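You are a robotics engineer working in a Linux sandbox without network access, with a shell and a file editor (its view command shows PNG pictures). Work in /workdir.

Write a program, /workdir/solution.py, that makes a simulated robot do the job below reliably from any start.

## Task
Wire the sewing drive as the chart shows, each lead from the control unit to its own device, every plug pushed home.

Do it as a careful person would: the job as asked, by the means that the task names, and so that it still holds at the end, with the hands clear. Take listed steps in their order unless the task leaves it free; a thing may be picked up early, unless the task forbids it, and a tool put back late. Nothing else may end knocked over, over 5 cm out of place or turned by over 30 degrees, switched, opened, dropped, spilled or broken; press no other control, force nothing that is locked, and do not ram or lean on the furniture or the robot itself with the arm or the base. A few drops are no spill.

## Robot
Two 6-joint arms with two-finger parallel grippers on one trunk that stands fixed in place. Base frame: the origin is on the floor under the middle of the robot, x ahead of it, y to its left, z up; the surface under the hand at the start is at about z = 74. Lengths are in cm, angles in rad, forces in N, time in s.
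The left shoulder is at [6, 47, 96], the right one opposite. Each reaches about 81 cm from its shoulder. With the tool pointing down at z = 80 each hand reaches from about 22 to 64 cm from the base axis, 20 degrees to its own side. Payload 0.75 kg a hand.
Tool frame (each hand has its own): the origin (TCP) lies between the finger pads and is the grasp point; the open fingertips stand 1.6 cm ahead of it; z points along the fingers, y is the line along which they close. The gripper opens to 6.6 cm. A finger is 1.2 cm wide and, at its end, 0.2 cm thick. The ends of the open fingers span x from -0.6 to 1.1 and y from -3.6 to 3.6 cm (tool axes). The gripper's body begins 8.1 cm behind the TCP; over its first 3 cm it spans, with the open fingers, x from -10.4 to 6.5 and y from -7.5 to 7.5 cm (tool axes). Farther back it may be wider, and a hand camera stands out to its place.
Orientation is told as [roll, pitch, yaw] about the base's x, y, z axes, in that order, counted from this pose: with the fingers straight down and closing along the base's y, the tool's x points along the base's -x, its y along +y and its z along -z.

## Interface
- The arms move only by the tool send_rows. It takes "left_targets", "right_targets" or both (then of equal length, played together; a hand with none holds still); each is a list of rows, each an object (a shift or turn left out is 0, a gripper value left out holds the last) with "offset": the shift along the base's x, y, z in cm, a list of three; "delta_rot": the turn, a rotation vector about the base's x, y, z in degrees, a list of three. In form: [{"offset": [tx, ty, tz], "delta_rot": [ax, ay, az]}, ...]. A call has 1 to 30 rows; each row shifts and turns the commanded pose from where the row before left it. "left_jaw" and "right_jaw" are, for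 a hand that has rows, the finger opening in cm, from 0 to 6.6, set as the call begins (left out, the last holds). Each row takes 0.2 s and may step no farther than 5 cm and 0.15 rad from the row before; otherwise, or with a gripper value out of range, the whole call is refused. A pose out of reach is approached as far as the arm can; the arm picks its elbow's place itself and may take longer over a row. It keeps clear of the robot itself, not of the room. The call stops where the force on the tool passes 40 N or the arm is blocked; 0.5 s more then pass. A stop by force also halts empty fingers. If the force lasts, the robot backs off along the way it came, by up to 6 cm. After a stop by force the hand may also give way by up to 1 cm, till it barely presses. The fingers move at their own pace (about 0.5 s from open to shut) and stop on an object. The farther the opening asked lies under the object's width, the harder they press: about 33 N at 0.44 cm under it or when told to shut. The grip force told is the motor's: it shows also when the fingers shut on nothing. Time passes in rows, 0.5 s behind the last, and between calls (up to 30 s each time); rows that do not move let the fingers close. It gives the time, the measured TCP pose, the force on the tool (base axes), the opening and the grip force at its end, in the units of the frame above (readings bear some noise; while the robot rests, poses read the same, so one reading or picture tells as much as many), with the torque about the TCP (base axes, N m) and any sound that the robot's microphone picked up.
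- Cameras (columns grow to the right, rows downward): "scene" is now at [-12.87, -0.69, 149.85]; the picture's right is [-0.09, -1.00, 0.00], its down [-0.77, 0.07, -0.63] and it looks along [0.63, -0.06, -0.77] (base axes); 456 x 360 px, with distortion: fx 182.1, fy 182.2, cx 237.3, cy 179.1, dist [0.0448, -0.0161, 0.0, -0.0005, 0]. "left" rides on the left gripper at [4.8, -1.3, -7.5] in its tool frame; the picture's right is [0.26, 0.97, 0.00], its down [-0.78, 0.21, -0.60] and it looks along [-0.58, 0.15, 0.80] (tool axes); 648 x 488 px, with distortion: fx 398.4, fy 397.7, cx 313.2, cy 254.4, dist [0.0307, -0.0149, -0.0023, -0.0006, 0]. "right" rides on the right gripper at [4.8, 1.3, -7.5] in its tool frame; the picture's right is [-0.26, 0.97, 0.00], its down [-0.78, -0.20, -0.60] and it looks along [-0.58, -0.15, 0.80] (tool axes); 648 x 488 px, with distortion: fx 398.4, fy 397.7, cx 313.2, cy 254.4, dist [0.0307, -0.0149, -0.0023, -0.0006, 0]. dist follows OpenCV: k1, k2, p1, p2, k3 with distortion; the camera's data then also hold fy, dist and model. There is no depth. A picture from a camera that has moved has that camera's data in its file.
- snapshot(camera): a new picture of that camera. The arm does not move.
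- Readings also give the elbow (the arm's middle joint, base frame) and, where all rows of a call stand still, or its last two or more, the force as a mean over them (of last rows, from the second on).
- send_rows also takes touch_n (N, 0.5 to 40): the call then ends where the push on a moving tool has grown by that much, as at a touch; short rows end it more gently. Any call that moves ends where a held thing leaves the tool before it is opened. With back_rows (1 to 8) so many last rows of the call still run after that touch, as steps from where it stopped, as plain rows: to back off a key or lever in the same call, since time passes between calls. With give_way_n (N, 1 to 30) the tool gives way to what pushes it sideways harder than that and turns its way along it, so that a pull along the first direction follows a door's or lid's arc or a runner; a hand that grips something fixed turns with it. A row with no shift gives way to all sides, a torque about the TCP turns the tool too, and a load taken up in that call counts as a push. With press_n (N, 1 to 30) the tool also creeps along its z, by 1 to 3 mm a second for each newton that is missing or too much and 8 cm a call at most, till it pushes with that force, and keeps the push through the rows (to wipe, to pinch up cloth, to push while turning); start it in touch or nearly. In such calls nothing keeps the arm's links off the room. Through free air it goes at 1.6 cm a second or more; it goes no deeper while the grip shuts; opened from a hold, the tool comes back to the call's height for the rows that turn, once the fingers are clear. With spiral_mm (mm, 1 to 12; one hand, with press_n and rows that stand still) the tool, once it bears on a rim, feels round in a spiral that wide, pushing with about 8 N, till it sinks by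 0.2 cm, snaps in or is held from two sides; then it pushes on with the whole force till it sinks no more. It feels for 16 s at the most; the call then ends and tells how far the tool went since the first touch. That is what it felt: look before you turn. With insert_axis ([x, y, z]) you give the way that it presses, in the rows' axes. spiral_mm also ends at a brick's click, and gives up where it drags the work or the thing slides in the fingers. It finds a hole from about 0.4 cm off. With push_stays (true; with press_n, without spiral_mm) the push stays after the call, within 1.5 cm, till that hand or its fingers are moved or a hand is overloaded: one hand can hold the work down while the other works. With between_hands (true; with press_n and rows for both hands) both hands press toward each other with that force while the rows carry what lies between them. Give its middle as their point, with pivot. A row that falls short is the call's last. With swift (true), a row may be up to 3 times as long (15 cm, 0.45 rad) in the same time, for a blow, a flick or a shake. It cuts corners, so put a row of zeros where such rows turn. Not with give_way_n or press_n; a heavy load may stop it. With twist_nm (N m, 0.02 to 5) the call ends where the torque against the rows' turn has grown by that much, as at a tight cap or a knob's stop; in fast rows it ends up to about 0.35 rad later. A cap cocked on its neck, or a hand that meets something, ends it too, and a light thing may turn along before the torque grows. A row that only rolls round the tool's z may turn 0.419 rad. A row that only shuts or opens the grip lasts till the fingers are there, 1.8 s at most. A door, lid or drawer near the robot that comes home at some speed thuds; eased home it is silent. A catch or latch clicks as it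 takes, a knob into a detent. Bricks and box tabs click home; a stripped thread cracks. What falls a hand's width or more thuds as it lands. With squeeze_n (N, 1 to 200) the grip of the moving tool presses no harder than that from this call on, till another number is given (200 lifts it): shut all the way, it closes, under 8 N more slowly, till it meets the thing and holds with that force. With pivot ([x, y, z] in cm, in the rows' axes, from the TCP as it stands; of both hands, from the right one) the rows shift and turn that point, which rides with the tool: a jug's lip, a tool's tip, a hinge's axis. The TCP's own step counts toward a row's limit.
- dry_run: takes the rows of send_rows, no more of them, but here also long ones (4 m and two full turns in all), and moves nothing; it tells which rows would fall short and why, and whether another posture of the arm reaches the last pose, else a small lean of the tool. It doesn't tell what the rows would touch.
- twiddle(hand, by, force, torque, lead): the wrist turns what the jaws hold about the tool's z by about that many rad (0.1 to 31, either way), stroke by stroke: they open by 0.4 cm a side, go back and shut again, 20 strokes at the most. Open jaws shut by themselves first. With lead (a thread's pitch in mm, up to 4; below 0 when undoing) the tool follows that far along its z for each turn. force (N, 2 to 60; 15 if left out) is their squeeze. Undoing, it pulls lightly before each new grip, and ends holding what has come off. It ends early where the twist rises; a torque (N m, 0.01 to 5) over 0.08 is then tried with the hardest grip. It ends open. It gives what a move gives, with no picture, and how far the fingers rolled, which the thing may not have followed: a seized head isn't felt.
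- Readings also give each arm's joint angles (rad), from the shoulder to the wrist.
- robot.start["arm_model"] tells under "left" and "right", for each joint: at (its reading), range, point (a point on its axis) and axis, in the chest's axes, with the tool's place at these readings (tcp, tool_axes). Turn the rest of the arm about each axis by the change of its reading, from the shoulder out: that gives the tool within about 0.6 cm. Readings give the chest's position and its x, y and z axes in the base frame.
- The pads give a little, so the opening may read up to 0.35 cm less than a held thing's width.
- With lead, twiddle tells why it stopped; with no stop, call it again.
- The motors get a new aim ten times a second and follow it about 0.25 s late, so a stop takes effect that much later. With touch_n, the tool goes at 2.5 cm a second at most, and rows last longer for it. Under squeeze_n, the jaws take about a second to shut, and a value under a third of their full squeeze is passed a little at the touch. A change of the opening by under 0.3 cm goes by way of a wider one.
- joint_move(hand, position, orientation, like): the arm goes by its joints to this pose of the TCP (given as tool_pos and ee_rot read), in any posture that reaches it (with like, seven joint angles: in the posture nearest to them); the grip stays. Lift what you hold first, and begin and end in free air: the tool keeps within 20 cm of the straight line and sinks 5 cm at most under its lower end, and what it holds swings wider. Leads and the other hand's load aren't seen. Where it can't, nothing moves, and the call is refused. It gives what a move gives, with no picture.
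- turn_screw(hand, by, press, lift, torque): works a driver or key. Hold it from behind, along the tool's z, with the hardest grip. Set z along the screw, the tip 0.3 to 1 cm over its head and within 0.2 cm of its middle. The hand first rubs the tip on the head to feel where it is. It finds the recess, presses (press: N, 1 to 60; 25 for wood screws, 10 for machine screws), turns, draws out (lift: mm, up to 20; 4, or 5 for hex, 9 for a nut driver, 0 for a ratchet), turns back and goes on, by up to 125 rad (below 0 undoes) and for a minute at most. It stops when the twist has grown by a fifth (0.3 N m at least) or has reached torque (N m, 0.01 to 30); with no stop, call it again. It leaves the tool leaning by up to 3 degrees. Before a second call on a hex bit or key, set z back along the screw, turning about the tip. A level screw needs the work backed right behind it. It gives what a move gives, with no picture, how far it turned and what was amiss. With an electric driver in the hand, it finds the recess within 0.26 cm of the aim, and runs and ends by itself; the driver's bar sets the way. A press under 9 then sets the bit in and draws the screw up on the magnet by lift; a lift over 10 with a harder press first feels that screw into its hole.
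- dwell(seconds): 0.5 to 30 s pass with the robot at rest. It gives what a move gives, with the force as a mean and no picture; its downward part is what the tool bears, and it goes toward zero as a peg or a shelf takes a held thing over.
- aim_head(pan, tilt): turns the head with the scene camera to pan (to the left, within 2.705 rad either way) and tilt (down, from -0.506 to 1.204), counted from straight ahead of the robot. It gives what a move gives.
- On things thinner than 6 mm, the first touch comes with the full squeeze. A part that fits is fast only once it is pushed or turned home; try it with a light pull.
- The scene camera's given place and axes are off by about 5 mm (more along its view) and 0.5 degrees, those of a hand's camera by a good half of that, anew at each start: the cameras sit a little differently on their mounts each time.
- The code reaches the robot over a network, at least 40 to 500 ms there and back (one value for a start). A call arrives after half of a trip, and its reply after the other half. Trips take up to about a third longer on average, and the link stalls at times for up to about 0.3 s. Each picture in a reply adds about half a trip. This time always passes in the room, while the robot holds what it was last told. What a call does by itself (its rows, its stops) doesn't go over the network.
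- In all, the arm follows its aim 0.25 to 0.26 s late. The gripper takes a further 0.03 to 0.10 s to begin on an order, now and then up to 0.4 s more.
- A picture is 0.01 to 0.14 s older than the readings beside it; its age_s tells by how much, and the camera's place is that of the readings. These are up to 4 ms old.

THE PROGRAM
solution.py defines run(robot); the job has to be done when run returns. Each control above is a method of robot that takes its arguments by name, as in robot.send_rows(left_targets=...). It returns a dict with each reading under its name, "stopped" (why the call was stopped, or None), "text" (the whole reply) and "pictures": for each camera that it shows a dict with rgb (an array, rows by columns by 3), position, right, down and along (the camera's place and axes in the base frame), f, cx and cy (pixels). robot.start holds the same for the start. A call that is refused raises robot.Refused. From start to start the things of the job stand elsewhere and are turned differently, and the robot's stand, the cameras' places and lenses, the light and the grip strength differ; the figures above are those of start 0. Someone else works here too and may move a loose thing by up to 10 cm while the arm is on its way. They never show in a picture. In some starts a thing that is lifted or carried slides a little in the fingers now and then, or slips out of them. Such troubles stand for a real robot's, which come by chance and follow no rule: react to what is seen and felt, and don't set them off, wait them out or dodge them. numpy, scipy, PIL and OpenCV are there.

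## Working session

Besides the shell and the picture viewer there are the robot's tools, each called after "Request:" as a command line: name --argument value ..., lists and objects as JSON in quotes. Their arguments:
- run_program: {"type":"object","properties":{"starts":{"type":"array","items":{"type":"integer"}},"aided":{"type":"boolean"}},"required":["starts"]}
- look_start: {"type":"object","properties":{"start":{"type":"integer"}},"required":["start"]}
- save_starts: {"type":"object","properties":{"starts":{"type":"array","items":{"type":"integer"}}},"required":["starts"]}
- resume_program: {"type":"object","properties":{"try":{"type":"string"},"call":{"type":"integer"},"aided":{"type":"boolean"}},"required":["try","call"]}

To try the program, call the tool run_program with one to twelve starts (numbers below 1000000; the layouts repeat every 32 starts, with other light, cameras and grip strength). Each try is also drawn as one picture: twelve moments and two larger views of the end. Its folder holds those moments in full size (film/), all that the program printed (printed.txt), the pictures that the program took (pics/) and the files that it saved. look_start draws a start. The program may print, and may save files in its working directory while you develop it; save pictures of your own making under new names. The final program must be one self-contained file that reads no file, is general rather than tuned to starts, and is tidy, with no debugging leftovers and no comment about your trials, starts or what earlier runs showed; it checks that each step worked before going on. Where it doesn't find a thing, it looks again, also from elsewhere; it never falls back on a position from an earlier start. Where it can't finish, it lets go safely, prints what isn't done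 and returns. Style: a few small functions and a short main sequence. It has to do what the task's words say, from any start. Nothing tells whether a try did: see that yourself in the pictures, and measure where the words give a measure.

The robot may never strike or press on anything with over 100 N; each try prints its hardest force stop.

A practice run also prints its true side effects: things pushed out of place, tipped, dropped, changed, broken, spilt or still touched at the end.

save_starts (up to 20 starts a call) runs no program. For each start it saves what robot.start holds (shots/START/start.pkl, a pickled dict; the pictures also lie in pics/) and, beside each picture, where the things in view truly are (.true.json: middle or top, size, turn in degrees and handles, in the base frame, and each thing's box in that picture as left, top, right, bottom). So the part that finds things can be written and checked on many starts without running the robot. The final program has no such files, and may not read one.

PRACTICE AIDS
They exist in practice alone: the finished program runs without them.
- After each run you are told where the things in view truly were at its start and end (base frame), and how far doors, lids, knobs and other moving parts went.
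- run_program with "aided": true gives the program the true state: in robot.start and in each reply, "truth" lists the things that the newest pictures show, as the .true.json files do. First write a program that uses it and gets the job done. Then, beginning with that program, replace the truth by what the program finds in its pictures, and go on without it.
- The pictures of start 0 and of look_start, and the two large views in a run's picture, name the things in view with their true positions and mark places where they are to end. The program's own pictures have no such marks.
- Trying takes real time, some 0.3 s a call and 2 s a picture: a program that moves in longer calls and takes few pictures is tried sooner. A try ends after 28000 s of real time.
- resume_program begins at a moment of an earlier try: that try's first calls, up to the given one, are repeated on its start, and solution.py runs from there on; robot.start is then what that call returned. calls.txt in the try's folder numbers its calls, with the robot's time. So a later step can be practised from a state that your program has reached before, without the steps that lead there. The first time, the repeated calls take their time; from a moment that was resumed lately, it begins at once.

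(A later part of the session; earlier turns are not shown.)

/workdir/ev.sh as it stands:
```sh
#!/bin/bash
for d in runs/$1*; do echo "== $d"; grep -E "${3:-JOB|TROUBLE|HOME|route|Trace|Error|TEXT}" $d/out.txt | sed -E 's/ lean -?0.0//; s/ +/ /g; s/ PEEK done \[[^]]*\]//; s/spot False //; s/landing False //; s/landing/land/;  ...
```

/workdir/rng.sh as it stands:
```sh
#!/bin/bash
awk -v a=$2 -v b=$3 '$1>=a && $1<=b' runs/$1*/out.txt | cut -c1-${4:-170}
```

Request:
run_program --starts '[66,78,69,73,79,72,65,68]' --aided true

```text
start 66: the program ran to its end; ended at 1386 s after 694 calls; force stops 1, the hardest at 40 N; side effects: none; picture: runs/029_start66/film.png
truly, at the start (base frame, cm): yellow lead middle [45.8, -22.0, 74.3]; yellow plug middle [42.6, -35.6, 74.7], turned 175.0 degrees; yellow plug middle [46.4, -36.0, 74.7], turned 175.0 degrees; red lead middle [45.3, -17.8, 74.5]; red plug middle [41.8, -6.1, 74.7], turned 23.0 degrees; red plug middle [45.3, -4.6, 74.7], turned 23.0 degrees; blue lead middle [40.3, 29.5, 74.3]; blue plug middle [43.5, 16.7, 74.7], turned -158.0 degrees; blue plug middle [47.0, 18.2, 74.7], turned -158.0 degrees; green lead middle [27.8, 29.7, 74.3]; green plug middle [30.4, 43.4, 74.7], turned -18.0 degrees; green plug middle [34.0, 42.2, 74.7], turned -18.0 degrees; white lead middle [35.7, -2.1, 74.3]; white plug middle [31.1, 10.0, 74.7], turned 13.0 degrees; white plug middle [34.8, 10.8, 74.7], turned 13.0 degrees
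truly, at the end (base frame, cm): yellow lead middle [47.0, 29.4, 77.0]; yellow plug middle [52.0, 40.0, 77.2], turned 102.0 degrees; yellow plug middle [52.0, 11.4, 77.2], turned -90.0 degrees; red lead middle [39.4, 14.0, 75.8]; red plug middle [50.8, 25.3, 77.2], turned -84.0 degrees; red plug middle [50.7, 7.4, 77.2], turned -95.0 degrees; blue lead middle [39.9, -5.4, 76.4]; green lead middle [42.3, -14.6, 75.1]; white lead middle [41.2, -20.9, 75.3]; white plug middle [50.9, -36.4, 77.2], turned -91.0 degrees
the right arm fell short: stopped in row 16 (right hand): the force on the tool passed its limit at 40 N (the readings are from after the stop); the commanded pose is now the measured one
all plugs are home

start 78: the program ran to its end; ended at 1224 s after 646 calls; force stops 2, the hardest at 41 N; side effects: none; picture: runs/029_start78/film.png
truly, at the start (base frame, cm): yellow lead middle [39.5, -35.4, 74.3]; yellow plug middle [36.4, -49.0, 74.7], turned 175.0 degrees; yellow plug middle [40.2, -49.3, 74.7], turned 175.0 degrees; red lead middle [25.9, -39.8, 74.3]; red plug middle [24.4, -27.0, 74.7], turned -2.0 degrees; red plug middle [28.2, -27.1, 74.7], turned -2.0 degrees; blue lead middle [37.0, 24.2, 74.3]; blue plug middle [35.9, 11.1, 74.7], turned -176.0 degrees; blue plug middle [39.7, 11.3, 74.7], turned -176.0 degrees; green lead middle [25.6, 12.8, 74.3]; green plug middle [25.8, 26.7, 74.7], turned -8.0 degrees; green plug middle [29.5, 26.1, 74.7], turned -8.0 degrees; white lead middle [37.0, -15.4, 74.3]; white plug middle [32.4, -3.3, 74.7], turned 12.0 degrees; white plug middle [36.2, -2.5, 74.7], turned 12.0 degrees; wiring chart middle [65.1, -10.6, 87.3], turned -89.0 degrees
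truly, at the end (base frame, cm): yellow lead middle [38.4, 15.5, 75.9]; yellow plug middle [46.9, 30.0, 77.2], turned -90.0 degrees; yellow plug middle [46.9, 1.4, 77.2], turned -90.0 degrees; red lead middle [39.2, 10.7, 76.3]; red plug middle [45.9, 15.5, 77.2], turned -89.0 degrees; red plug middle [45.9, -2.8, 77.2], turned 90.0 degrees; blue lead middle [34.4, -18.5, 76.3]; blue plug middle [46.1, -27.0, 77.2], turned -90.0 degrees; blue plug middle [46.1, -7.0, 77.2], turned 90.0 degrees; green lead middle [37.0, -24.4, 77.5]; green plug middle [46.9, -11.2, 77.2], turned -89.0 degrees; green plug middle [46.8, -37.5, 77.2], turned -90.0 degrees; white lead middle [38.3, -30.4, 76.0]; white plug middle [45.9, -46.5, 77.1], turned -89.0 degrees; white plug middle [45.9, -15.4, 77.2], turned -90.0 degrees
the right arm fell short: stopped in row 11 (right hand): the force on the tool passed its limit at 41 N (the readings are from after the stop); the commanded pose is now the measured one
the red plug has slipped out of the fingers
the fingers did not close squarely on the red plug alone
the right arm fell short: stopped in row 15 (right hand): the force on the tool passed its limit at 40 N (the readings are from after the stop); the commanded pose is now the measured one
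the right arm fell short: something holds it back
all plugs are home

start 69: the program ran to its end; ended at 1411 s after 641 calls; force stops 0; side effects: none; picture: runs/029_start69/film.png
truly, at the start (base frame, cm): yellow lead middle [42.6, -25.7, 74.3]; yellow plug middle [40.6, -39.5, 74.7], turned 179.0 degrees; yellow plug middle [44.4, -39.5, 74.7], turned 179.0 degrees; red lead middle [37.0, -22.9, 74.3]; red plug middle [38.0, -10.1, 74.7], turned -13.0 degrees; red plug middle [41.7, -10.9, 74.7], turned -16.0 degrees; blue lead middle [42.2, 19.9, 74.3]; blue plug middle [45.8, 7.3, 74.7], turned -156.0 degrees; blue plug middle [49.3, 8.8, 74.7], turned -156.0 degrees; green lead middle [43.9, 32.4, 74.3]; green plug middle [38.4, 45.2, 74.7], turned 16.0 degrees; green plug middle [42.0, 46.2, 74.7], turned 15.0 degrees; white lead middle [33.3, -12.8, 74.3]; white plug middle [30.2, -1.0, 74.7], turned 22.0 degrees; white plug middle [33.7, 0.4, 74.7], turned 22.0 degrees
truly, at the end (base frame, cm): yellow lead middle [40.5, 20.4, 75.9]; yellow plug middle [51.9, 35.0, 77.2], turned 90.0 degrees; yellow plug middle [51.9, 6.4, 77.2], turned 89.0 degrees; red lead middle [39.2, 10.2, 75.1]; red plug middle [50.8, 20.5, 77.2], turned -89.0 degrees; red plug middle [50.9, 2.3, 77.2], turned -92.0 degrees; blue lead middle [40.5, -12.1, 75.5]; blue plug middle [51.1, -22.0, 77.2], turned -91.0 degrees; green lead middle [40.1, -19.2, 75.3]; green plug middle [52.0, -32.5, 77.2], turned -90.0 degrees; white lead middle [41.3, -25.7, 75.7]; white plug middle [50.9, -41.5, 77.2], turned -90.0 degrees
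all plugs are home

start 73: the program ran to its end; ended at 1038 s after 566 calls; force stops 0; side effects: none; picture: runs/029_start73/film.png
truly, at the start (base frame, cm): yellow lead middle [38.0, -27.1, 74.7]; yellow plug middle [41.7, -39.1, 74.7], turned -154.0 degrees; yellow plug middle [45.1, -37.4, 74.7], turned -154.0 degrees; red lead middle [31.0, -32.0, 74.3]; red plug middle [34.4, -19.5, 74.7], turned -23.0 degrees; red plug middle [37.8, -21.0, 74.7], turned -23.0 degrees; blue lead middle [38.1, 21.3, 74.3]; blue plug middle [39.1, 8.2, 74.7], turned -167.0 degrees; blue plug middle [42.8, 9.1, 74.7], turned -167.0 degrees; green lead middle [35.7, 4.3, 74.3]; green plug middle [26.0, 14.3, 74.7], turned 36.0 degrees; green plug middle [29.1, 16.6, 74.7], turned 36.0 degrees; white lead middle [32.1, -17.5, 74.3]; white plug middle [38.6, -7.5, 74.7], turned -22.0 degrees; white plug middle [42.1, -8.9, 74.7], turned -22.0 degrees; wiring chart middle [64.9, -16.5, 87.3], turned -90.0 degrees
truly, at the end (base frame, cm): yellow lead middle [35.9, 10.6, 75.5]; yellow plug middle [47.0, 25.0, 77.2], turned 90.0 degrees; yellow plug middle [46.9, -3.6, 77.2], turned 90.0 degrees; red lead middle [34.5, 1.3, 75.5]; red plug middle [45.8, -7.8, 77.2], turned -90.0 degrees; red plug middle [45.9, 10.5, 77.1], turned -90.0 degrees; blue lead middle [38.8, -25.6, 75.8]; blue plug middle [46.1, -32.0, 77.3], turned -90.0 degrees; blue plug middle [46.1, -12.0, 77.2], turned 91.0 degrees; green lead middle [35.1, -29.4, 75.5]; green plug middle [47.0, -42.5, 77.2], turned -90.0 degrees; white lead middle [36.9, -35.5, 76.6]; white plug middle [45.9, -20.5, 77.2], turned -88.0 degrees; white plug middle [45.9, -51.5, 77.2], turned 91.0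 degrees
all plugs are home

start 79: the program ran to its end; ended at 1359 s after 648 calls; force stops 0; side effects: none; picture: runs/029_start79/film.png
truly, at the start (base frame, cm): yellow lead middle [36.5, -34.6, 74.3]; yellow plug middle [38.5, -48.4, 74.7], turned -163.0 degrees; yellow plug middle [42.1, -47.2, 74.7], turned -168.0 degrees; red lead middle [39.7, -34.6, 74.3]; red plug middle [39.1, -21.8, 74.7], turned -6.0 degrees; red plug middle [41.6, -21.8, 74.7], turned -1.0 degrees; blue lead middle [34.6, 11.7, 74.3]; blue plug middle [28.0, 0.7, 74.7], turned 163.0 degrees; blue plug middle [31.5, -1.3, 74.7], turned 156.0 degrees; green lead middle [35.8, 14.4, 74.5]; green plug middle [33.0, 28.6, 74.7], turned 1.0 degrees; green plug middle [39.8, 27.8, 74.7], turned -1.0 degrees; white lead middle [30.1, -20.4, 74.3]; white plug middle [33.1, -7.8, 74.7], turned -21.0 degrees; white plug middle [36.6, -9.1, 74.7], turned -22.0 degrees; wiring chart middle [64.9, -16.5, 87.3], turned -90.0 degrees
truly, at the end (base frame, cm): yellow lead middle [41.1, 11.6, 76.1]; yellow plug middle [46.9, -3.6, 77.2], turned -90.0 degrees; yellow plug middle [46.9, 25.0, 77.2], turned -90.0 degrees; red lead middle [35.4, -0.3, 75.7]; red plug middle [45.9, -7.8, 77.2], turned 91.0 degrees; red plug middle [45.9, 10.5, 77.2], turned -90.0 degrees; blue lead middle [35.5, -24.4, 77.4]; blue plug middle [46.1, -32.0, 77.2], turned -90.0 degrees; blue plug middle [46.1, -12.0, 77.2], turned 90.0 degrees; green lead middle [35.6, -30.3, 76.9]; green plug middle [46.9, -16.2, 77.2], turned 90.0 degrees; green plug middle [46.9, -42.5, 77.2], turned 90.0 degrees; white lead middle [38.4, -35.8, 76.0]; white plug middle [45.9, -20.4, 77.2], turned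 86.0 degrees; white plug middle [45.9, -51.5, 77.2], turned 91.0 degrees
the white plug sits too awkwardly in the fingers
all plugs are home

start 72: the program ran to its end; ended at 1462 s after 681 calls; force stops 0; side effects: none; picture: runs/029_start72/film.png
truly, at the start (base frame, cm): yellow lead middle [41.8, -12.0, 74.8]; yellow plug middle [43.5, -20.6, 74.7], turned -146.0 degrees; yellow plug middle [46.6, -18.5, 74.7], turned -146.0 degrees; red lead middle [38.7, -19.1, 74.3]; red plug middle [38.3, -6.2, 74.7], turned -7.0 degrees; red plug middle [42.0, -6.5, 74.7], turned -6.0 degrees; blue lead middle [48.0, 28.8, 74.3]; blue plug middle [46.1, 14.9, 74.7], turned 180.0 degrees; blue plug middle [50.3, 17.0, 74.7], turned 171.0 degrees; green lead middle [45.7, 37.2, 74.5]; green plug middle [39.0, 47.7, 74.7], turned 10.0 degrees; green plug middle [42.1, 52.0, 74.7], turned 20.0 degrees; white lead middle [33.9, 4.1, 74.3]; white plug middle [28.7, 15.9, 74.7], turned 16.0 degrees; white plug middle [32.3, 17.0, 74.7], turned 16.0 degrees; wiring chart middle [69.9, -1.5, 87.3], turned -90.0 degrees
truly, at the end (base frame, cm): yellow lead middle [42.4, 24.2, 75.2]; yellow plug middle [52.0, 11.4, 77.2], turned -90.0 degrees; yellow plug middle [51.9, 40.0, 77.2], turned -90.0 degrees; red lead middle [39.3, 17.3, 75.3]; red plug middle [50.8, 25.5, 77.2], turned -90.0 degrees; red plug middle [50.9, 7.2, 77.2], turned -91.0 degrees; blue lead middle [40.6, -6.6, 75.3]; blue plug middle [51.0, 3.0, 77.2], turned -90.0 degrees; blue plug middle [51.1, -16.9, 77.2], turned -93.0 degrees; green lead middle [41.0, -15.1, 76.0]; green plug middle [51.9, -27.5, 77.2], turned 90.0 degrees; green plug middle [52.0, -1.2, 77.2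], turned -90.0 degrees; white lead middle [41.2, -20.5, 75.7]; white plug middle [50.9, -5.4, 77.2], turned -90.0 degrees; white plug middle [50.8, -36.5, 77.2], turned -90.0 degrees
the fingers did not close squarely on the yellow plug alone
the white plug is no longer where it was seen
the white plug is no longer where it was seen
all plugs are home

start 65: the program ran to its end; ended at 1352 s after 646 calls; force stops 0; side effects: none; picture: runs/029_start65/film.png
truly, at the start (base frame, cm): yellow lead middle [38.9, -20.2, 74.4]; yellow plug middle [41.8, -33.2, 74.7], turned -157.0 degrees; yellow plug middle [45.5, -33.0, 74.7], turned -156.0 degrees; red lead middle [32.6, -17.7, 74.3]; red plug middle [30.8, -5.4, 74.7], turned -17.0 degrees; red plug middle [36.5, -4.7, 74.7], turned 4.0 degrees; blue lead middle [37.3, 30.2, 74.4]; blue plug middle [34.6, 17.3, 74.7], turned 171.0 degrees; blue plug middle [37.5, 17.2, 74.7], turned 174.0 degrees; green lead middle [34.8, 33.6, 74.3]; green plug middle [37.2, 47.5, 74.7], turned -17.0 degrees; green plug middle [40.7, 46.0, 74.8], turned -16.0 degrees; white lead middle [28.8, -5.9, 74.3]; white plug middle [32.0, 4.8, 74.7], turned 2.0 degrees; white plug middle [35.8, 5.0, 74.7], turned 2.0 degrees; wiring chart middle [64.9, -1.5, 87.3], turned -90.0 degrees
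truly, at the end (base frame, cm): yellow lead middle [35.9, 25.7, 75.6]; yellow plug middle [46.9, 40.0, 77.2], turned -89.0 degrees; red lead middle [35.9, 17.8, 75.6]; red plug middle [45.9, 7.2, 77.1], turned -91.0 degrees; red plug middle [45.8, 25.6, 77.3], turned -93.0 degrees; blue lead middle [34.3, -8.2, 76.8]; blue plug middle [46.1, -17.0, 77.2], turned -90.0 degrees; blue plug middle [46.0, 3.0, 77.2], turned 90.0 degrees; green lead middle [36.4, -14.6, 75.3]; green plug middle [46.9, -27.5, 77.2], turned -90.0 degrees; green plug middle [47.0, -1.2, 77.2], turned -90.0 degrees; white lead middle [36.8, -20.2, 75.1]; white plug middle [45.9, -36.4, 77.2], turned -92.0 degrees
the left arm fell short: stopped in row 13 (left hand): the held thing left the tool; the commanded pose is now the measured one
all plugs are home

start 68: the program ran to its end; ended at 1371 s after 682 calls; force stops 0; side effects: none; picture: runs/029_start68/film.png
truly, at the start (base frame, cm): yellow lead middle [41.6, -21.4, 74.3]; yellow plug middle [45.1, -35.4, 74.7], turned -158.0 degrees; yellow plug middle [48.7, -32.9, 74.7], turned -163.0 degrees; red lead middle [41.3, -14.3, 74.5]; red plug middle [41.8, -1.6, 74.7], turned -7.0 degrees; red plug middle [45.5, -1.9, 74.7], turned -11.0 degrees; blue lead middle [37.2, 40.4, 74.3]; blue plug middle [39.4, 27.5, 74.7], turned -162.0 degrees; blue plug middle [43.0, 28.6, 74.7], turned -162.0 degrees; green lead middle [47.4, 43.5, 74.3]; green plug middle [42.6, 56.6, 74.7], turned 13.0 degrees; green plug middle [46.3, 57.4, 74.7], turned 13.0 degrees; white lead middle [27.9, -3.6, 74.2]; white plug middle [32.9, 8.3, 74.7], turned -31.0 degrees; white plug middle [36.1, 6.4, 74.7], turned -31.0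 degrees; wiring chart middle [69.9, 3.5, 87.3], turned -90.0 degrees
truly, at the end (base frame, cm): yellow lead middle [43.0, 29.5, 77.0]; yellow plug middle [51.9, 16.4, 77.2], turned -89.0 degrees; yellow plug middle [52.0, 45.0, 77.2], turned 90.0 degrees; red lead middle [42.0, 24.6, 76.1]; red plug middle [50.8, 30.6, 77.3], turned -92.0 degrees; red plug middle [50.9, 12.2, 77.2], turned 89.0 degrees; blue lead middle [41.5, 0.6, 76.9]; blue plug middle [51.0, -12.0, 77.2], turned 90.0 degrees; blue plug middle [51.0, 8.0, 77.2], turned -90.0 degrees; green lead middle [41.3, -10.7, 76.7]; green plug middle [51.9, 3.8, 77.2], turned 90.0 degrees; green plug middle [51.9, -22.5, 77.2], turned -90.0 degrees; white lead middle [41.4, -14.9, 75.4]; white plug middle [50.9, -0.4, 77.2], turned -90.0 degrees; white plug middle [50.8, -31.4, 77.2], turned -91.0 degrees
all plugs are home
```

```bash
cd /workdir; ./ev.sh 029 150 "TROUBLE|route|Trace|Error|relay [0-9(]"; for d in runs/029*; do echo $d $(grep -c JOB $d/out.txt); done
```

```text
== runs/029_start65
35 TROUBLE reversed blue (-12.9 14.4 y 80) 0.00 1.00
111 TROUBLE replan roll 68 tilt 0
119 TROUBLE replan roll -89 tilt 0
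123 JOB right red cost 9.3 grasp 1.9 0.90 pitch -35 back edge relay (-15.0 6.9 11.0 yaw -45) slant 28 from (-20.3 4.2 1.0 yaw -82) roll -89 to 4.20
180 TROUBLE reversed white (-15.3 1.8 y -80) 0.00 1.00
180 TROUBLE reversed white (-11.7 2.0 y -90) 0.00 1.00
537 TROUBLE short: stopped in row 13 (left hand): the held thing left the tool
== runs/029_start66
273 TROUBLE replan roll -85 tilt 33
294 TROUBLE replan roll 77 tilt 13
297 JOB left blue cost 14.6 grasp 4.9 0.90 pitch -14 back edge relay (-15.0 6.8 11.0 yaw 0) slant 40 from (-18.3 -9.0 1.2 yaw 144) roll 77 to -20.00
439 TROUBLE reversed white (-16.9 7.8 y -80) 0.00 1.00
464 TROUBLE reversed white (-16.9 8.0 y -80) 0.00 1.00
518 TROUBLE replan roll 0 tilt 10
520 TROUBLE reversed white (-16.6 8.9 y -90) 0.00 1.00
576 TROUBLE short: stopped in row 16 (right hand): the force on the tool passed its limit at 40 N (the readings are from after the stop)
589 TROUBLE replan roll 0 tilt 19
== runs/029_start68
30 TROUBLE reversed yellow (-7.8 -42.6 y 109) 0.00 1.00
37 TROUBLE reversed white (-16.5 -1.6 y -120) 0.00 1.00
125 TROUBLE reversed white (-19.6 0.3 y -120) 0.00 1.00
== runs/029_start69
== runs/029_start72
28 TROUBLE reversed yellow (-6.4 -20.8 y 130) 0.00 1.00
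86 TROUBLE replan roll 0 tilt 20
293 TROUBLE the fingers did not close squarely on the yellow plug alone
409 TROUBLE the white plug is no longer where it was seen
572 TROUBLE the white plug is no longer where it was seen
== runs/029_start73
== runs/029_start78
87 TROUBLE reversed blue (-12.9 7.4 y 70) 0.00 1.00
170 TROUBLE reversed white (-11.2 4.5 y -80) 0.00 1.00
488 TROUBLE short: stopped in row 11 (right hand): the force on the tool passed its limit at 41 N (the readings are from after the stop)
505 TROUBLE the fingers did not close squarely on the red plug alone
521 TROUBLE short: stopped in row 15 (right hand): the force on the tool passed its limit at 40 N (the readings are from after the stop)
528 TROUBLE outside short: something holds it back
== runs/029_start79
154 TROUBLE replan roll 89 tilt 0
159 TROUBLE reversed blue (-19.5 12.8 y 80) 0.00 1.00
187 TROUBLE reversed blue (-19.5 12.8 y 70) 0.00 1.00
235 TROUBLE replan roll 20 tilt 0
293 TROUBLE the white plug sits too awkwardly in the fingers
305 TROUBLE reversed white (-12.4 -35.5 y 80) 0.00 1.00
544 TROUBLE replan roll 32 tilt 8
runs/029_start65 16
runs/029_start66 20
runs/029_start68 17
runs/029_start69 15
runs/029_start72 18
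runs/029_start73 12
runs/029_start78 15
runs/029_start79 18
```

View /workdir/runs/029_start66/film.png

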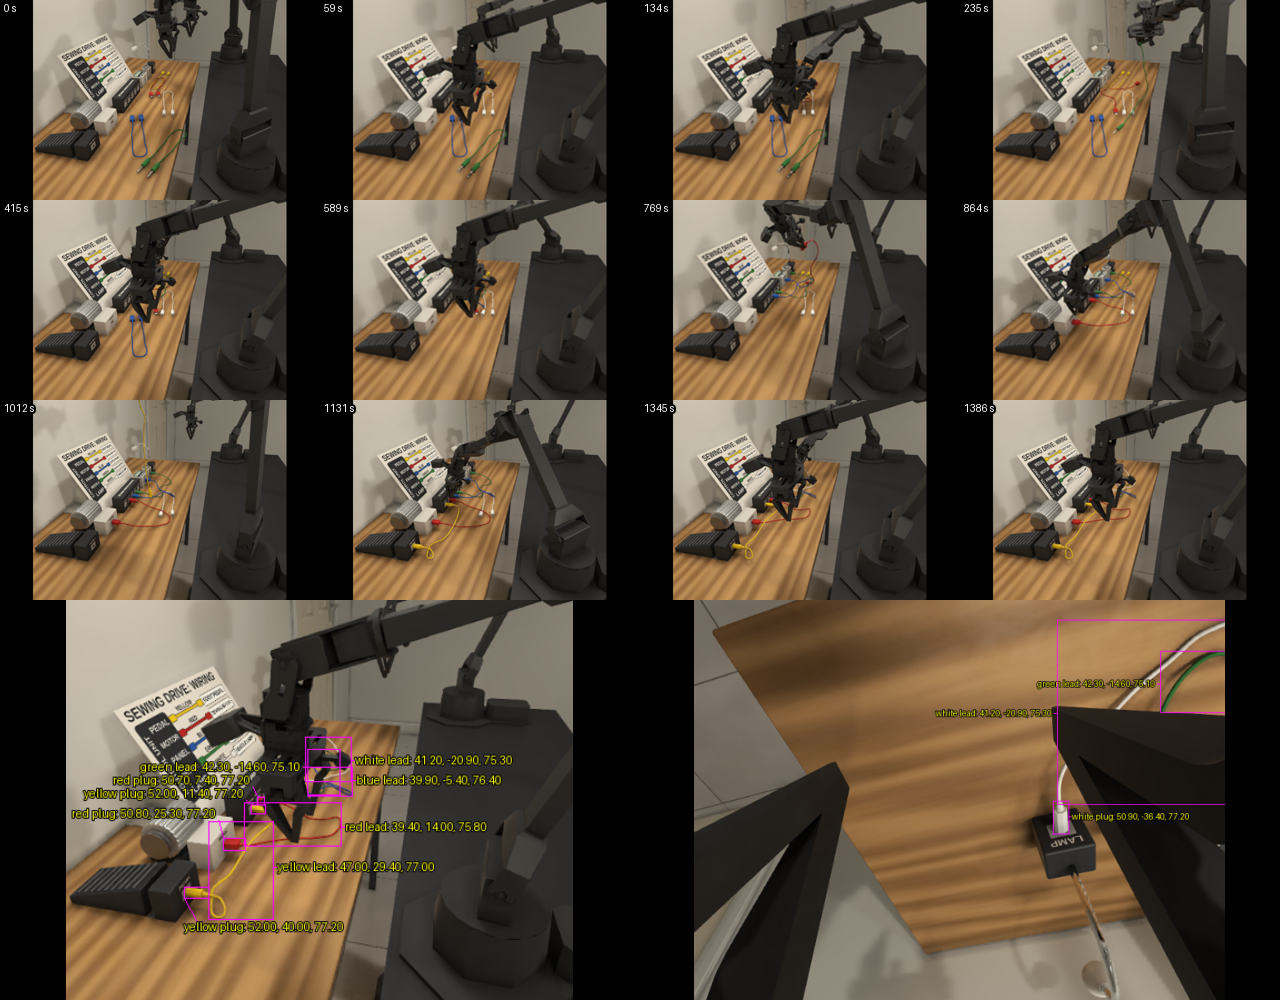

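```bash
cd /workdir && for d in runs/029*; do grep "PEEK end" $d/out.txt | sed -E 's/ t(89|90|91)\)/)/g' | cut -c1-330; done; ./rng.sh 029_start66 556 592 170
```

```text
646 PEEK end None y(-0.5 8.4 3.2 y-180) y(-0.6 37.0 3.2 y1) r(-1.6 4.2 3.1 y-1 t92) r(-1.7 22.6 3.3 y-3 t87) b(-1.4 -20.0 3.2 y0) b(-1.5 0.0 3.2 y-180) g(-0.6 -30.5 3.2 y0) g(-0.5 -4.2 3.2 y0) w(-1.5 -8.4 3.2 y0) w(-1.6 -39.4 3.2 y-2)
694 PEEK end None y(-0.5 37.0 3.2 y-168) y(-0.5 8.4 3.2 y0) r(-1.7 22.3 3.2 y6) r(-1.8 4.4 3.2 y-5) b(-1.4 -19.9 3.2 y-1) b(-1.5 0.0 3.2 y1) g(-0.6 -4.2 3.2 y0) w(-1.6 -8.4 3.2 y2)
682 PEEK end None y(-0.6 8.4 3.2 y1) y(-0.5 37.0 3.2 y-180) r(-1.7 22.6 3.3 y-2 t88) r(-1.6 4.2 3.2 y179) b(-1.5 -20.0 3.2 y-180) b(-1.5 0.0 3.2 y0) g(-0.6 -4.2 3.2 y-180) g(-0.6 -30.5 3.2 y0) w(-1.6 -8.4 3.2 y0) w(-1.7 -39.4 3.2 y-1)
641 PEEK end None y(-0.6 37.0 3.2 y-180) y(-0.6 8.4 3.2 y179) r(-1.7 22.5 3.2 y1) r(-1.6 4.3 3.2 y-2) b(-1.4 0.0 3.2 y-179) b(-1.4 -20.0 3.2 y-1) g(-0.5 -4.2 3.2 y0) g(-0.5 -30.5 3.2 y0) w(-1.6 -8.4 3.3 y0 t88) w(-1.6 -39.5 3.2 y0)
681 PEEK end None y(-0.5 8.4 3.2 y0) y(-0.6 37.0 3.2 y0) r(-1.7 22.5 3.2 y0) r(-1.6 4.2 3.2 y-1) b(-1.5 0.0 3.2 y0) b(-1.4 -19.9 3.2 y-3) g(-0.6 -30.5 3.2 y-180) g(-0.5 -4.2 3.2 y0) w(-1.6 -8.4 3.2 y0) w(-1.7 -39.5 3.2 y0)
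566 PEEK end None y(-0.5 37.0 3.2 y-180) y(-0.6 8.4 3.2 y-180) r(-1.7 4.2 3.2 y0) r(-1.6 22.5 3.1 y0 t92) b(-1.4 -20.0 3.3 y0) b(-1.4 0.0 3.2 y-179) w(-1.6 -8.5 3.2 y2) w(-1.6 -39.5 3.2 y-179)
646 PEEK end None y(-0.1 36.4 3.2 y0) y(-0.6 7.8 3.2 y0) r(-1.3 21.9 3.2 y1) r(-1.7 3.6 3.2 y-180) b(-1.9 -20.6 3.2 y0) b(-1.5 -0.6 3.2 y-180) g(-0.8 -4.8 3.2 y1) g(-1.4 -31.1 3.2 y0) w(-2.4 -40.1 3.1 y1 t92) w(-1.9 -9.0 3.2 y0)
648 PEEK end None y(-0.6 8.4 3.2 y0) y(-0.6 37.0 3.2 y0) r(-1.6 4.2 3.2 y-179) r(-1.6 22.5 3.2 y0) b(-1.4 -20.0 3.2 y0) b(-1.4 0.0 3.2 y-180) g(-0.6 -4.2 3.2 y-180) g(-0.6 -30.5 3.2 y-180) w(-1.6 -8.4 3.2 y176) w(-1.6 -39.5 3.2 y-179)
556   push 6.29 [-0.12  0.02  0.02  0.29 -0.18 -0.28] [-21.   15.6   4.7] None False
557   push 6.21 [-0.1   0.03  0.02  0.28 -0.19 -0.39] [-20.5  13.1   4.4] None False
558   push 8.17 [ 0.04  0.01  0.03  0.25 -0.15 -0.59] [-21.9  15.2   2.9] None True
562    look left False (-3.0 8.1 8.5 yaw 179) jump [ 0.02  0.05  0.06 -0.04  0.07 -0.01] rt 970
562 home fit yellow 8.40 0.87 [ 0.02  0.02  0.03 -3.25 -1.26 -0.16] vs truth [0.02 0.04 0.03] pitch -1.3 yaw -1.1
563 HOME yellow 8.40 PEEK done [ 12. -12.  -5.] y(-0.5 37.0 3.2 y-163 t90) y(-0.5 8.4 3.2 y1 t90)
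563 CHECKPOINT cpu 115
565    look left False (-18.2 6.5 18.5 yaw 179) jump [-0.02  0.04  0.01  0.17  0.05 -0.12] rt 975
568    look right True (-18.9 -38.0 17.5 yaw 179) jump [ 0.05  0.02 -0.    0.02 -0.07 -0.06] rt 980
568    plugs [('w', '(-21.4 7.2 0.8 yaw 100)', 0.85), ('w', '(-16.5 9.3 0.8 yaw 90)', 0.72)]
568 JOB right white cost 2.5 grasp 1.0 -0.10 pitch 40  lean 0.0    from (-16.5 9.3 0.8 yaw 90)  spot False landing (-17.0 -40.0 0.8 yaw -75) to -8.40
570    look right False (-17.4 8.1 3.7 yaw -89) jump [-0.01 -0.03  0.02  0.07 -0.1   0.01] rt 986
570 propped 0.70 [0.69 0.44 0.65 0.7 ]
570 hover fit 0.70 [-0.11 -0.12  0.   -0.4   0.23  2.96] roll 0 vs truth [0.06 0.06 0.05] pitch 0.4 yaw -0.0
574 down [ 0.28  0.02  0.2   0.13 -0.17 -0.46]
575 width 1.40
575 hoist ['(-15.3 0.0 52.0 yaw 28) pitch 95', '(-11.0 -48.3 49.8 yaw -151) pitch 50', '(-20.9 -15.6 30.5 yaw -151) pitch 80'] [0.55 0.27 0.5 ]
576    TEXT stopped in row 16 (right hand): the force on the tool passed its limit at 40 N (the readings are from after the stop); the commanded pose is now the measured 
576 TROUBLE the right arm fell short: stopped in row 16 (right hand): the force on the tool passed its limit at 40 N (the readings are from after the stop); the commanded
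577 put down (-12.0 1.0 0.8 yaw 29)
584    look left True (-14.0 6.6 16.4 yaw -178) jump [-0.04  0.   -0.01  0.11  0.03  0.01] rt 1031
584 CHECKPOINT cpu 122
587    look right True (-18.9 -37.9 17.8 yaw -179) jump [ 0.12  0.06 -0.01 -0.13  0.13 -0.2 ] rt 1037
587    plugs [('w', '(-21.1 5.4 0.8 yaw 109)', 0.84), ('w', '(-13.5 4.5 0.8 yaw 40)', 0.77)]
587 JOB right white cost 1.9 grasp 0.3 -0.10 pitch 35  lean 0.0    from (-21.1 5.4 0.8 yaw 109)  spot False landing (-17.0 -40.0 0.8 yaw -75) to -8.40
589    look right False (-20.7 4.1 3.1 yaw -70) jump [ 0.01 -0.01  0.05  0.08 -0.    0.01] rt 1042
589 propped 0.64 [0.63 0.8  0.59 0.65]
589 hover fit 0.80 [ -0.11   0.17   0.41 -18.2   -6.26  -3.  ] roll 0 vs truth [0.27 0.02 0.46] pitch 19.0 yaw -1.0
589 TROUBLE replan roll 0 tilt 19
```

```bash
cd /workdir && ./rng.sh 029_start78 472 545 190 | grep -v "plugs \["
```

```text
474    look right True (-2.4 -4.2 8.8 yaw 179) jump [-0.03  0.    0.04 -0.1  -0.21 -0.14] rt 776
474 home fit green -4.20 0.93 [ 0.03  0.01  0.03 -0.29 -1.04 -0.07] vs truth [0.23 0.58 0.03] pitch -1.0 yaw 0.9
475 HOME green -4.20 PEEK done [10. 12. -4.] g(-0.7 -4.8 3.2 y0 t90) g(-1.3 -31.1 3.2 y0 t90)
475 CHECKPOINT cpu 101
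477    look right False (-20.3 -17.8 18.9 yaw 179) jump [-0.   -0.01  0.03 -0.05 -0.02  0.22] rt 784
479    look right True (-18.1 4.7 16.8 yaw 179) jump [-0.01  0.    0.   -0.06 -0.08  0.06] rt 790
479 JOB right red cost 33.0 grasp 18.4 -2.35 pitch 0  lean 0.0   crossed from (-17.7 -19.3 0.7 yaw 80)  spot (-16.5 6.9 0.7 yaw 0) landing (-17.0 -26.0 0.7 yaw -90) to None
481    look right False (-17.7 -21.4 5.1 yaw -99) jump [ 0.02 -0.01 -0.03  0.07 -0.21 -0.07] rt 797
481 propped 0.57 [0.56 0.58 0.43 0.52 0.59 0.46 0.47 0.45 0.38 0.56 0.54 0.31 0.57]
481 hover fit 0.57 [-0.05 -0.04 -0.04 -1.04  2.23  2.34] roll 2 vs truth [ 0.32 -0.41 -0.04] pitch 1.4 yaw 2.4
485 down [-0.17 -0.02  0.02 -0.11  0.35  0.4 ]
486 width 0.48
487 hoist ['(-17.0 -25.8 50.5 yaw 89) pitch 95', '(-17.1 -35.6 50.7 yaw -90) pitch 50', '(-16.6 -0.5 29.5 yaw -90) pitch 35'] [0.26 0.1  0.7 ]
488    TEXT stopped in row 11 (right hand): the force on the tool passed its limit at 41 N (the readings are from after the stop); the commanded pose is now the measured one
488 TROUBLE the right arm fell short: stopped in row 11 (right hand): the force on the tool passed its limit at 41 N (the readings are from after the stop); the commanded pose is now the mea
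489 put down (-13.5 -16.6 0.7 yaw 119)
495    look right False (-14.5 -17.4 17.9 yaw -179) jump [-0.   -0.02 -0.02 -0.02 -0.04  0.06] rt 830
495 CHECKPOINT cpu 112
497    look right True (-18.8 4.9 17.9 yaw 179) jump [ 0.02  0.02 -0.   -0.12  0.05  0.04] rt 837
497 JOB right red cost 25.8 grasp 8.9 0.90 pitch 28  lean 0.0   crossed from (-20.7 -20.4 0.7 yaw 109)  spot (-16.5 6.9 0.7 yaw 0) landing (-17.0 -26.0 0.7 yaw -90) to None
500    look right False (-20.1 -20.1 4.5 yaw -69) jump [ 0.02 -0.   -0.01  0.09 -0.16 -0.11] rt 847
500 hover fit 0.89 [ 0.04  0.13 -0.09 -2.09 -1.62 -3.83] roll 0 vs truth [ 0.16 -0.56 -0.2 ] pitch 6.5 yaw 1.1
504 down [-0.05 -0.06  0.06 -0.1  -0.1  -0.21]
505 width 2.04
505 TROUBLE the fingers did not close squarely on the red plug alone
511    look right False (-22.4 -18.7 17.6 yaw -178) jump [ 0.03 -0.02 -0.01 -0.09  0.02  0.08] rt 870
511 CHECKPOINT cpu 119
513    look right True (-19.2 -3.8 18.1 yaw -179) jump [ 0.    0.02 -0.01 -0.1  -0.03  0.01] rt 877
513 JOB right red cost 26.1 grasp 9.2 0.35 pitch 35  lean 0.0    from (-20.8 -20.5 0.7 yaw 109)  spot False landing (-17.0 -6.0 0.7 yaw -99) to 4.20
515    look right False (-19.9 -21.0 4.6 yaw -68) jump [-0.02 -0.03 -0.01  0.13 -0.13 -0.2 ] rt 885
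515 hover fit 0.94 [-0.12  0.31 -0.06 -2.86 -1.59 -2.55] roll 0 vs truth [ 0.18 -0.55 -0.18] pitch 7.2 yaw 1.4
519 down [ 0.05  0.07  0.04  0.45 -0.32 -0.07]
520 width 1.90
520 hoist ['(-16.3 -16.2 50.2 yaw -99) pitch 50', '(-18.0 -12.3 50.2 yaw -99) pitch 50', '(-12.5 20.9 30.3 yaw -99) pitch 65'] [0.31 0.32 0.2 ]
521    TEXT stopped in row 15 (right hand): the force on the tool passed its limit at 40 N (the readings are from after the stop); the commanded pose is now the measured one
521 TROUBLE the right arm fell short: stopped in row 15 (right hand): the force on the tool passed its limit at 40 N (the readings are from after the stop); the commanded pose is now the mea
522 put down (-13.5 -10.0 0.7 yaw -59)
528 TROUBLE outside the right arm fell short: something holds it back
528 CHECKPOINT cpu 125
531    look left False (-15.4 48.4 20.2 yaw -179) jump [ 0.02  0.01  0.01 -0.08  0.04  0.14] rt 932
533    look left True (-15.2 31.3 20.7 yaw -179) jump [-0.04  0.03  0.01  0.04  0.12  0.02] rt 935
535    look left True (-15.2 13.4 20.6 yaw -179) jump [-0.01  0.01 -0.   -0.01  0.08  0.12] rt 937
538    look right True (-15.3 0.4 18.9 yaw 178) jump [-0.01 -0.02  0.03 -0.02 -0.03  0.06] rt 944
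540    look right False (-14.6 -17.7 21.7 yaw -179) jump [-0.02 -0.01  0.01 -0.12 -0.05  0.05] rt 947
540 JOB left red cost 18.0 grasp 14.7 -0.55 pitch 0  lean 0.0   crossed from (-21.1 0.2 0.7 yaw 59)  spot False landing (-17.0 4.0 0.7 yaw -84) to 22.50
544    look left False (-21.9 0.1 3.0 yaw -120) jump [ 0.02 -0.02  0.02 -0.11 -0.11  0.09] rt 956
544 hover fit 0.79 [-0.04  0.01 -0.06  1.57  0.5   2.17] roll 1 vs truth [ 0.16  0.01 -0.06] pitch -1.1 yaw 1.2
```

```bash
cd /workdir && cat devtools.py | head -70; grep -n "^576\|^577" runs/029_start66/out.txt | cut -c1-700; sed -n 575,578p runs/029_start66/calls.txt | cut -c1-600
```

```text
import sys,pickle,numpy as np,cv2,time
np.set_printoptions(precision=2,suppress=True,linewidth=220)
def load_lib(parts='abcdefgh'):
    import glob,types
    m=types.ModuleType('lib');sys.modules['lib']=m
    src=''.join(open(f).read() for f in sorted(glob.glob('/workdir/src/*.py')) if f.split('/')[-1][0] in parts)
    import os
    if not os.path.exists('/tmp/lib_all.py') or open('/tmp/lib_all.py').read()!=src: open('/tmp/lib_all.py','w').write(src)
    exec(compile(src,'/tmp/lib_all.py','exec'),m.__dict__);return m
class Spy:
    """records calls and the newest truth"""
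    def __init__(s,robot,n=0): s.r=robot;s.start=robot.start;s.Refused=robot.Refused;s.n=n;s.truth=robot.start.get('truth');s.pic=None
    def __getattr__(s,k):
        if k.startswith('__'): raise AttributeError(k)
        def f(**a):
            s.n+=1;r=getattr(s.r,k)(**a)
            odd=[l for l in r.get('text','').split('\n') if l.strip() and not l.startswith(('left_','right_','chest','t:','head pan','stops so far','heard: snap')) and 'joints allow' not in l]
            if odd and k=='send_rows':
                log(s.n,'   TEXT',' | '.join(odd)[:400])
            if r.get('truth'): s.truth=r['truth']
            if r.get('pictures'): s.pic=list(r['pictures'].values())[0]
            return r
        return f
    def __reduce__(s): return (int,(s.n,))
_out=None
def log(*a):
    global _out
    if _out is None: _out=open('out.txt','w')
    print(*a,file=_out,flush=True)
def true_plugs(truth,o,name):
    out=[]
    for t in truth or []:
        if t['name']==name+' plug': out.append((np.array(t['centre'])-o,np.radians(t['yaw']+90),t['tilt']))
    return out
shots=[]
def install(L,robot):
    import atexit
    def look(a,tag='',name=None):
        c0=a.camera_model(a.q)[0];v=a.look()
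        log(robot.n,a.name,'LOOK',tag,v.located,'room %.2f'%a.room(a.tool()),'jump',L.gap(v.camera,c0)*[1,1,1,57,57,57],[ (t['centre'],t['yaw'],t['tilt']) for t in robot.truth or [] if t['name']==str(name)+' plug'])
        shots.append(dict(name=a.name,pic=robot.pic,camera=v.camera,mount=a.mount(),tool=a.tool(),opening=a.opening,truth=robot.truth,tag=tag,q=a.q))
        pickle.dump(shots,open('shots.pkl','wb'));return v
    def st(a,goal,tag=''):
        log(robot.n,tag,'t',a.reply['t'],'miss',L.gap(a.tool(),goal)*[1,1,1,57,57,57],'lead',L.gap(a.command,a.forward(a.q))[:3],'F',a.force,'w',a.opening,a.reply['stopped'],[l for l in a.reply['text'].split('\n') if not l.startswith(('left','right','chest','t:'))])
    return look,st
389:576    TEXT stopped in row 16 (right hand): the force on the tool passed its limit at 40 N (the readings are from after the stop); the commanded pose is now the measured one
390:576 TROUBLE the right arm fell short: stopped in row 16 (right hand): the force on the tool passed its limit at 40 N (the readings are from after the stop); the commanded pose is now the measured one
391:577 put down (-12.0 1.0 0.8 yaw 29)
575 1158.5 s send_rows
576 1162.5 s send_rows
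577 1163.3 s send_rows
578 1169.8 s send_rows
```

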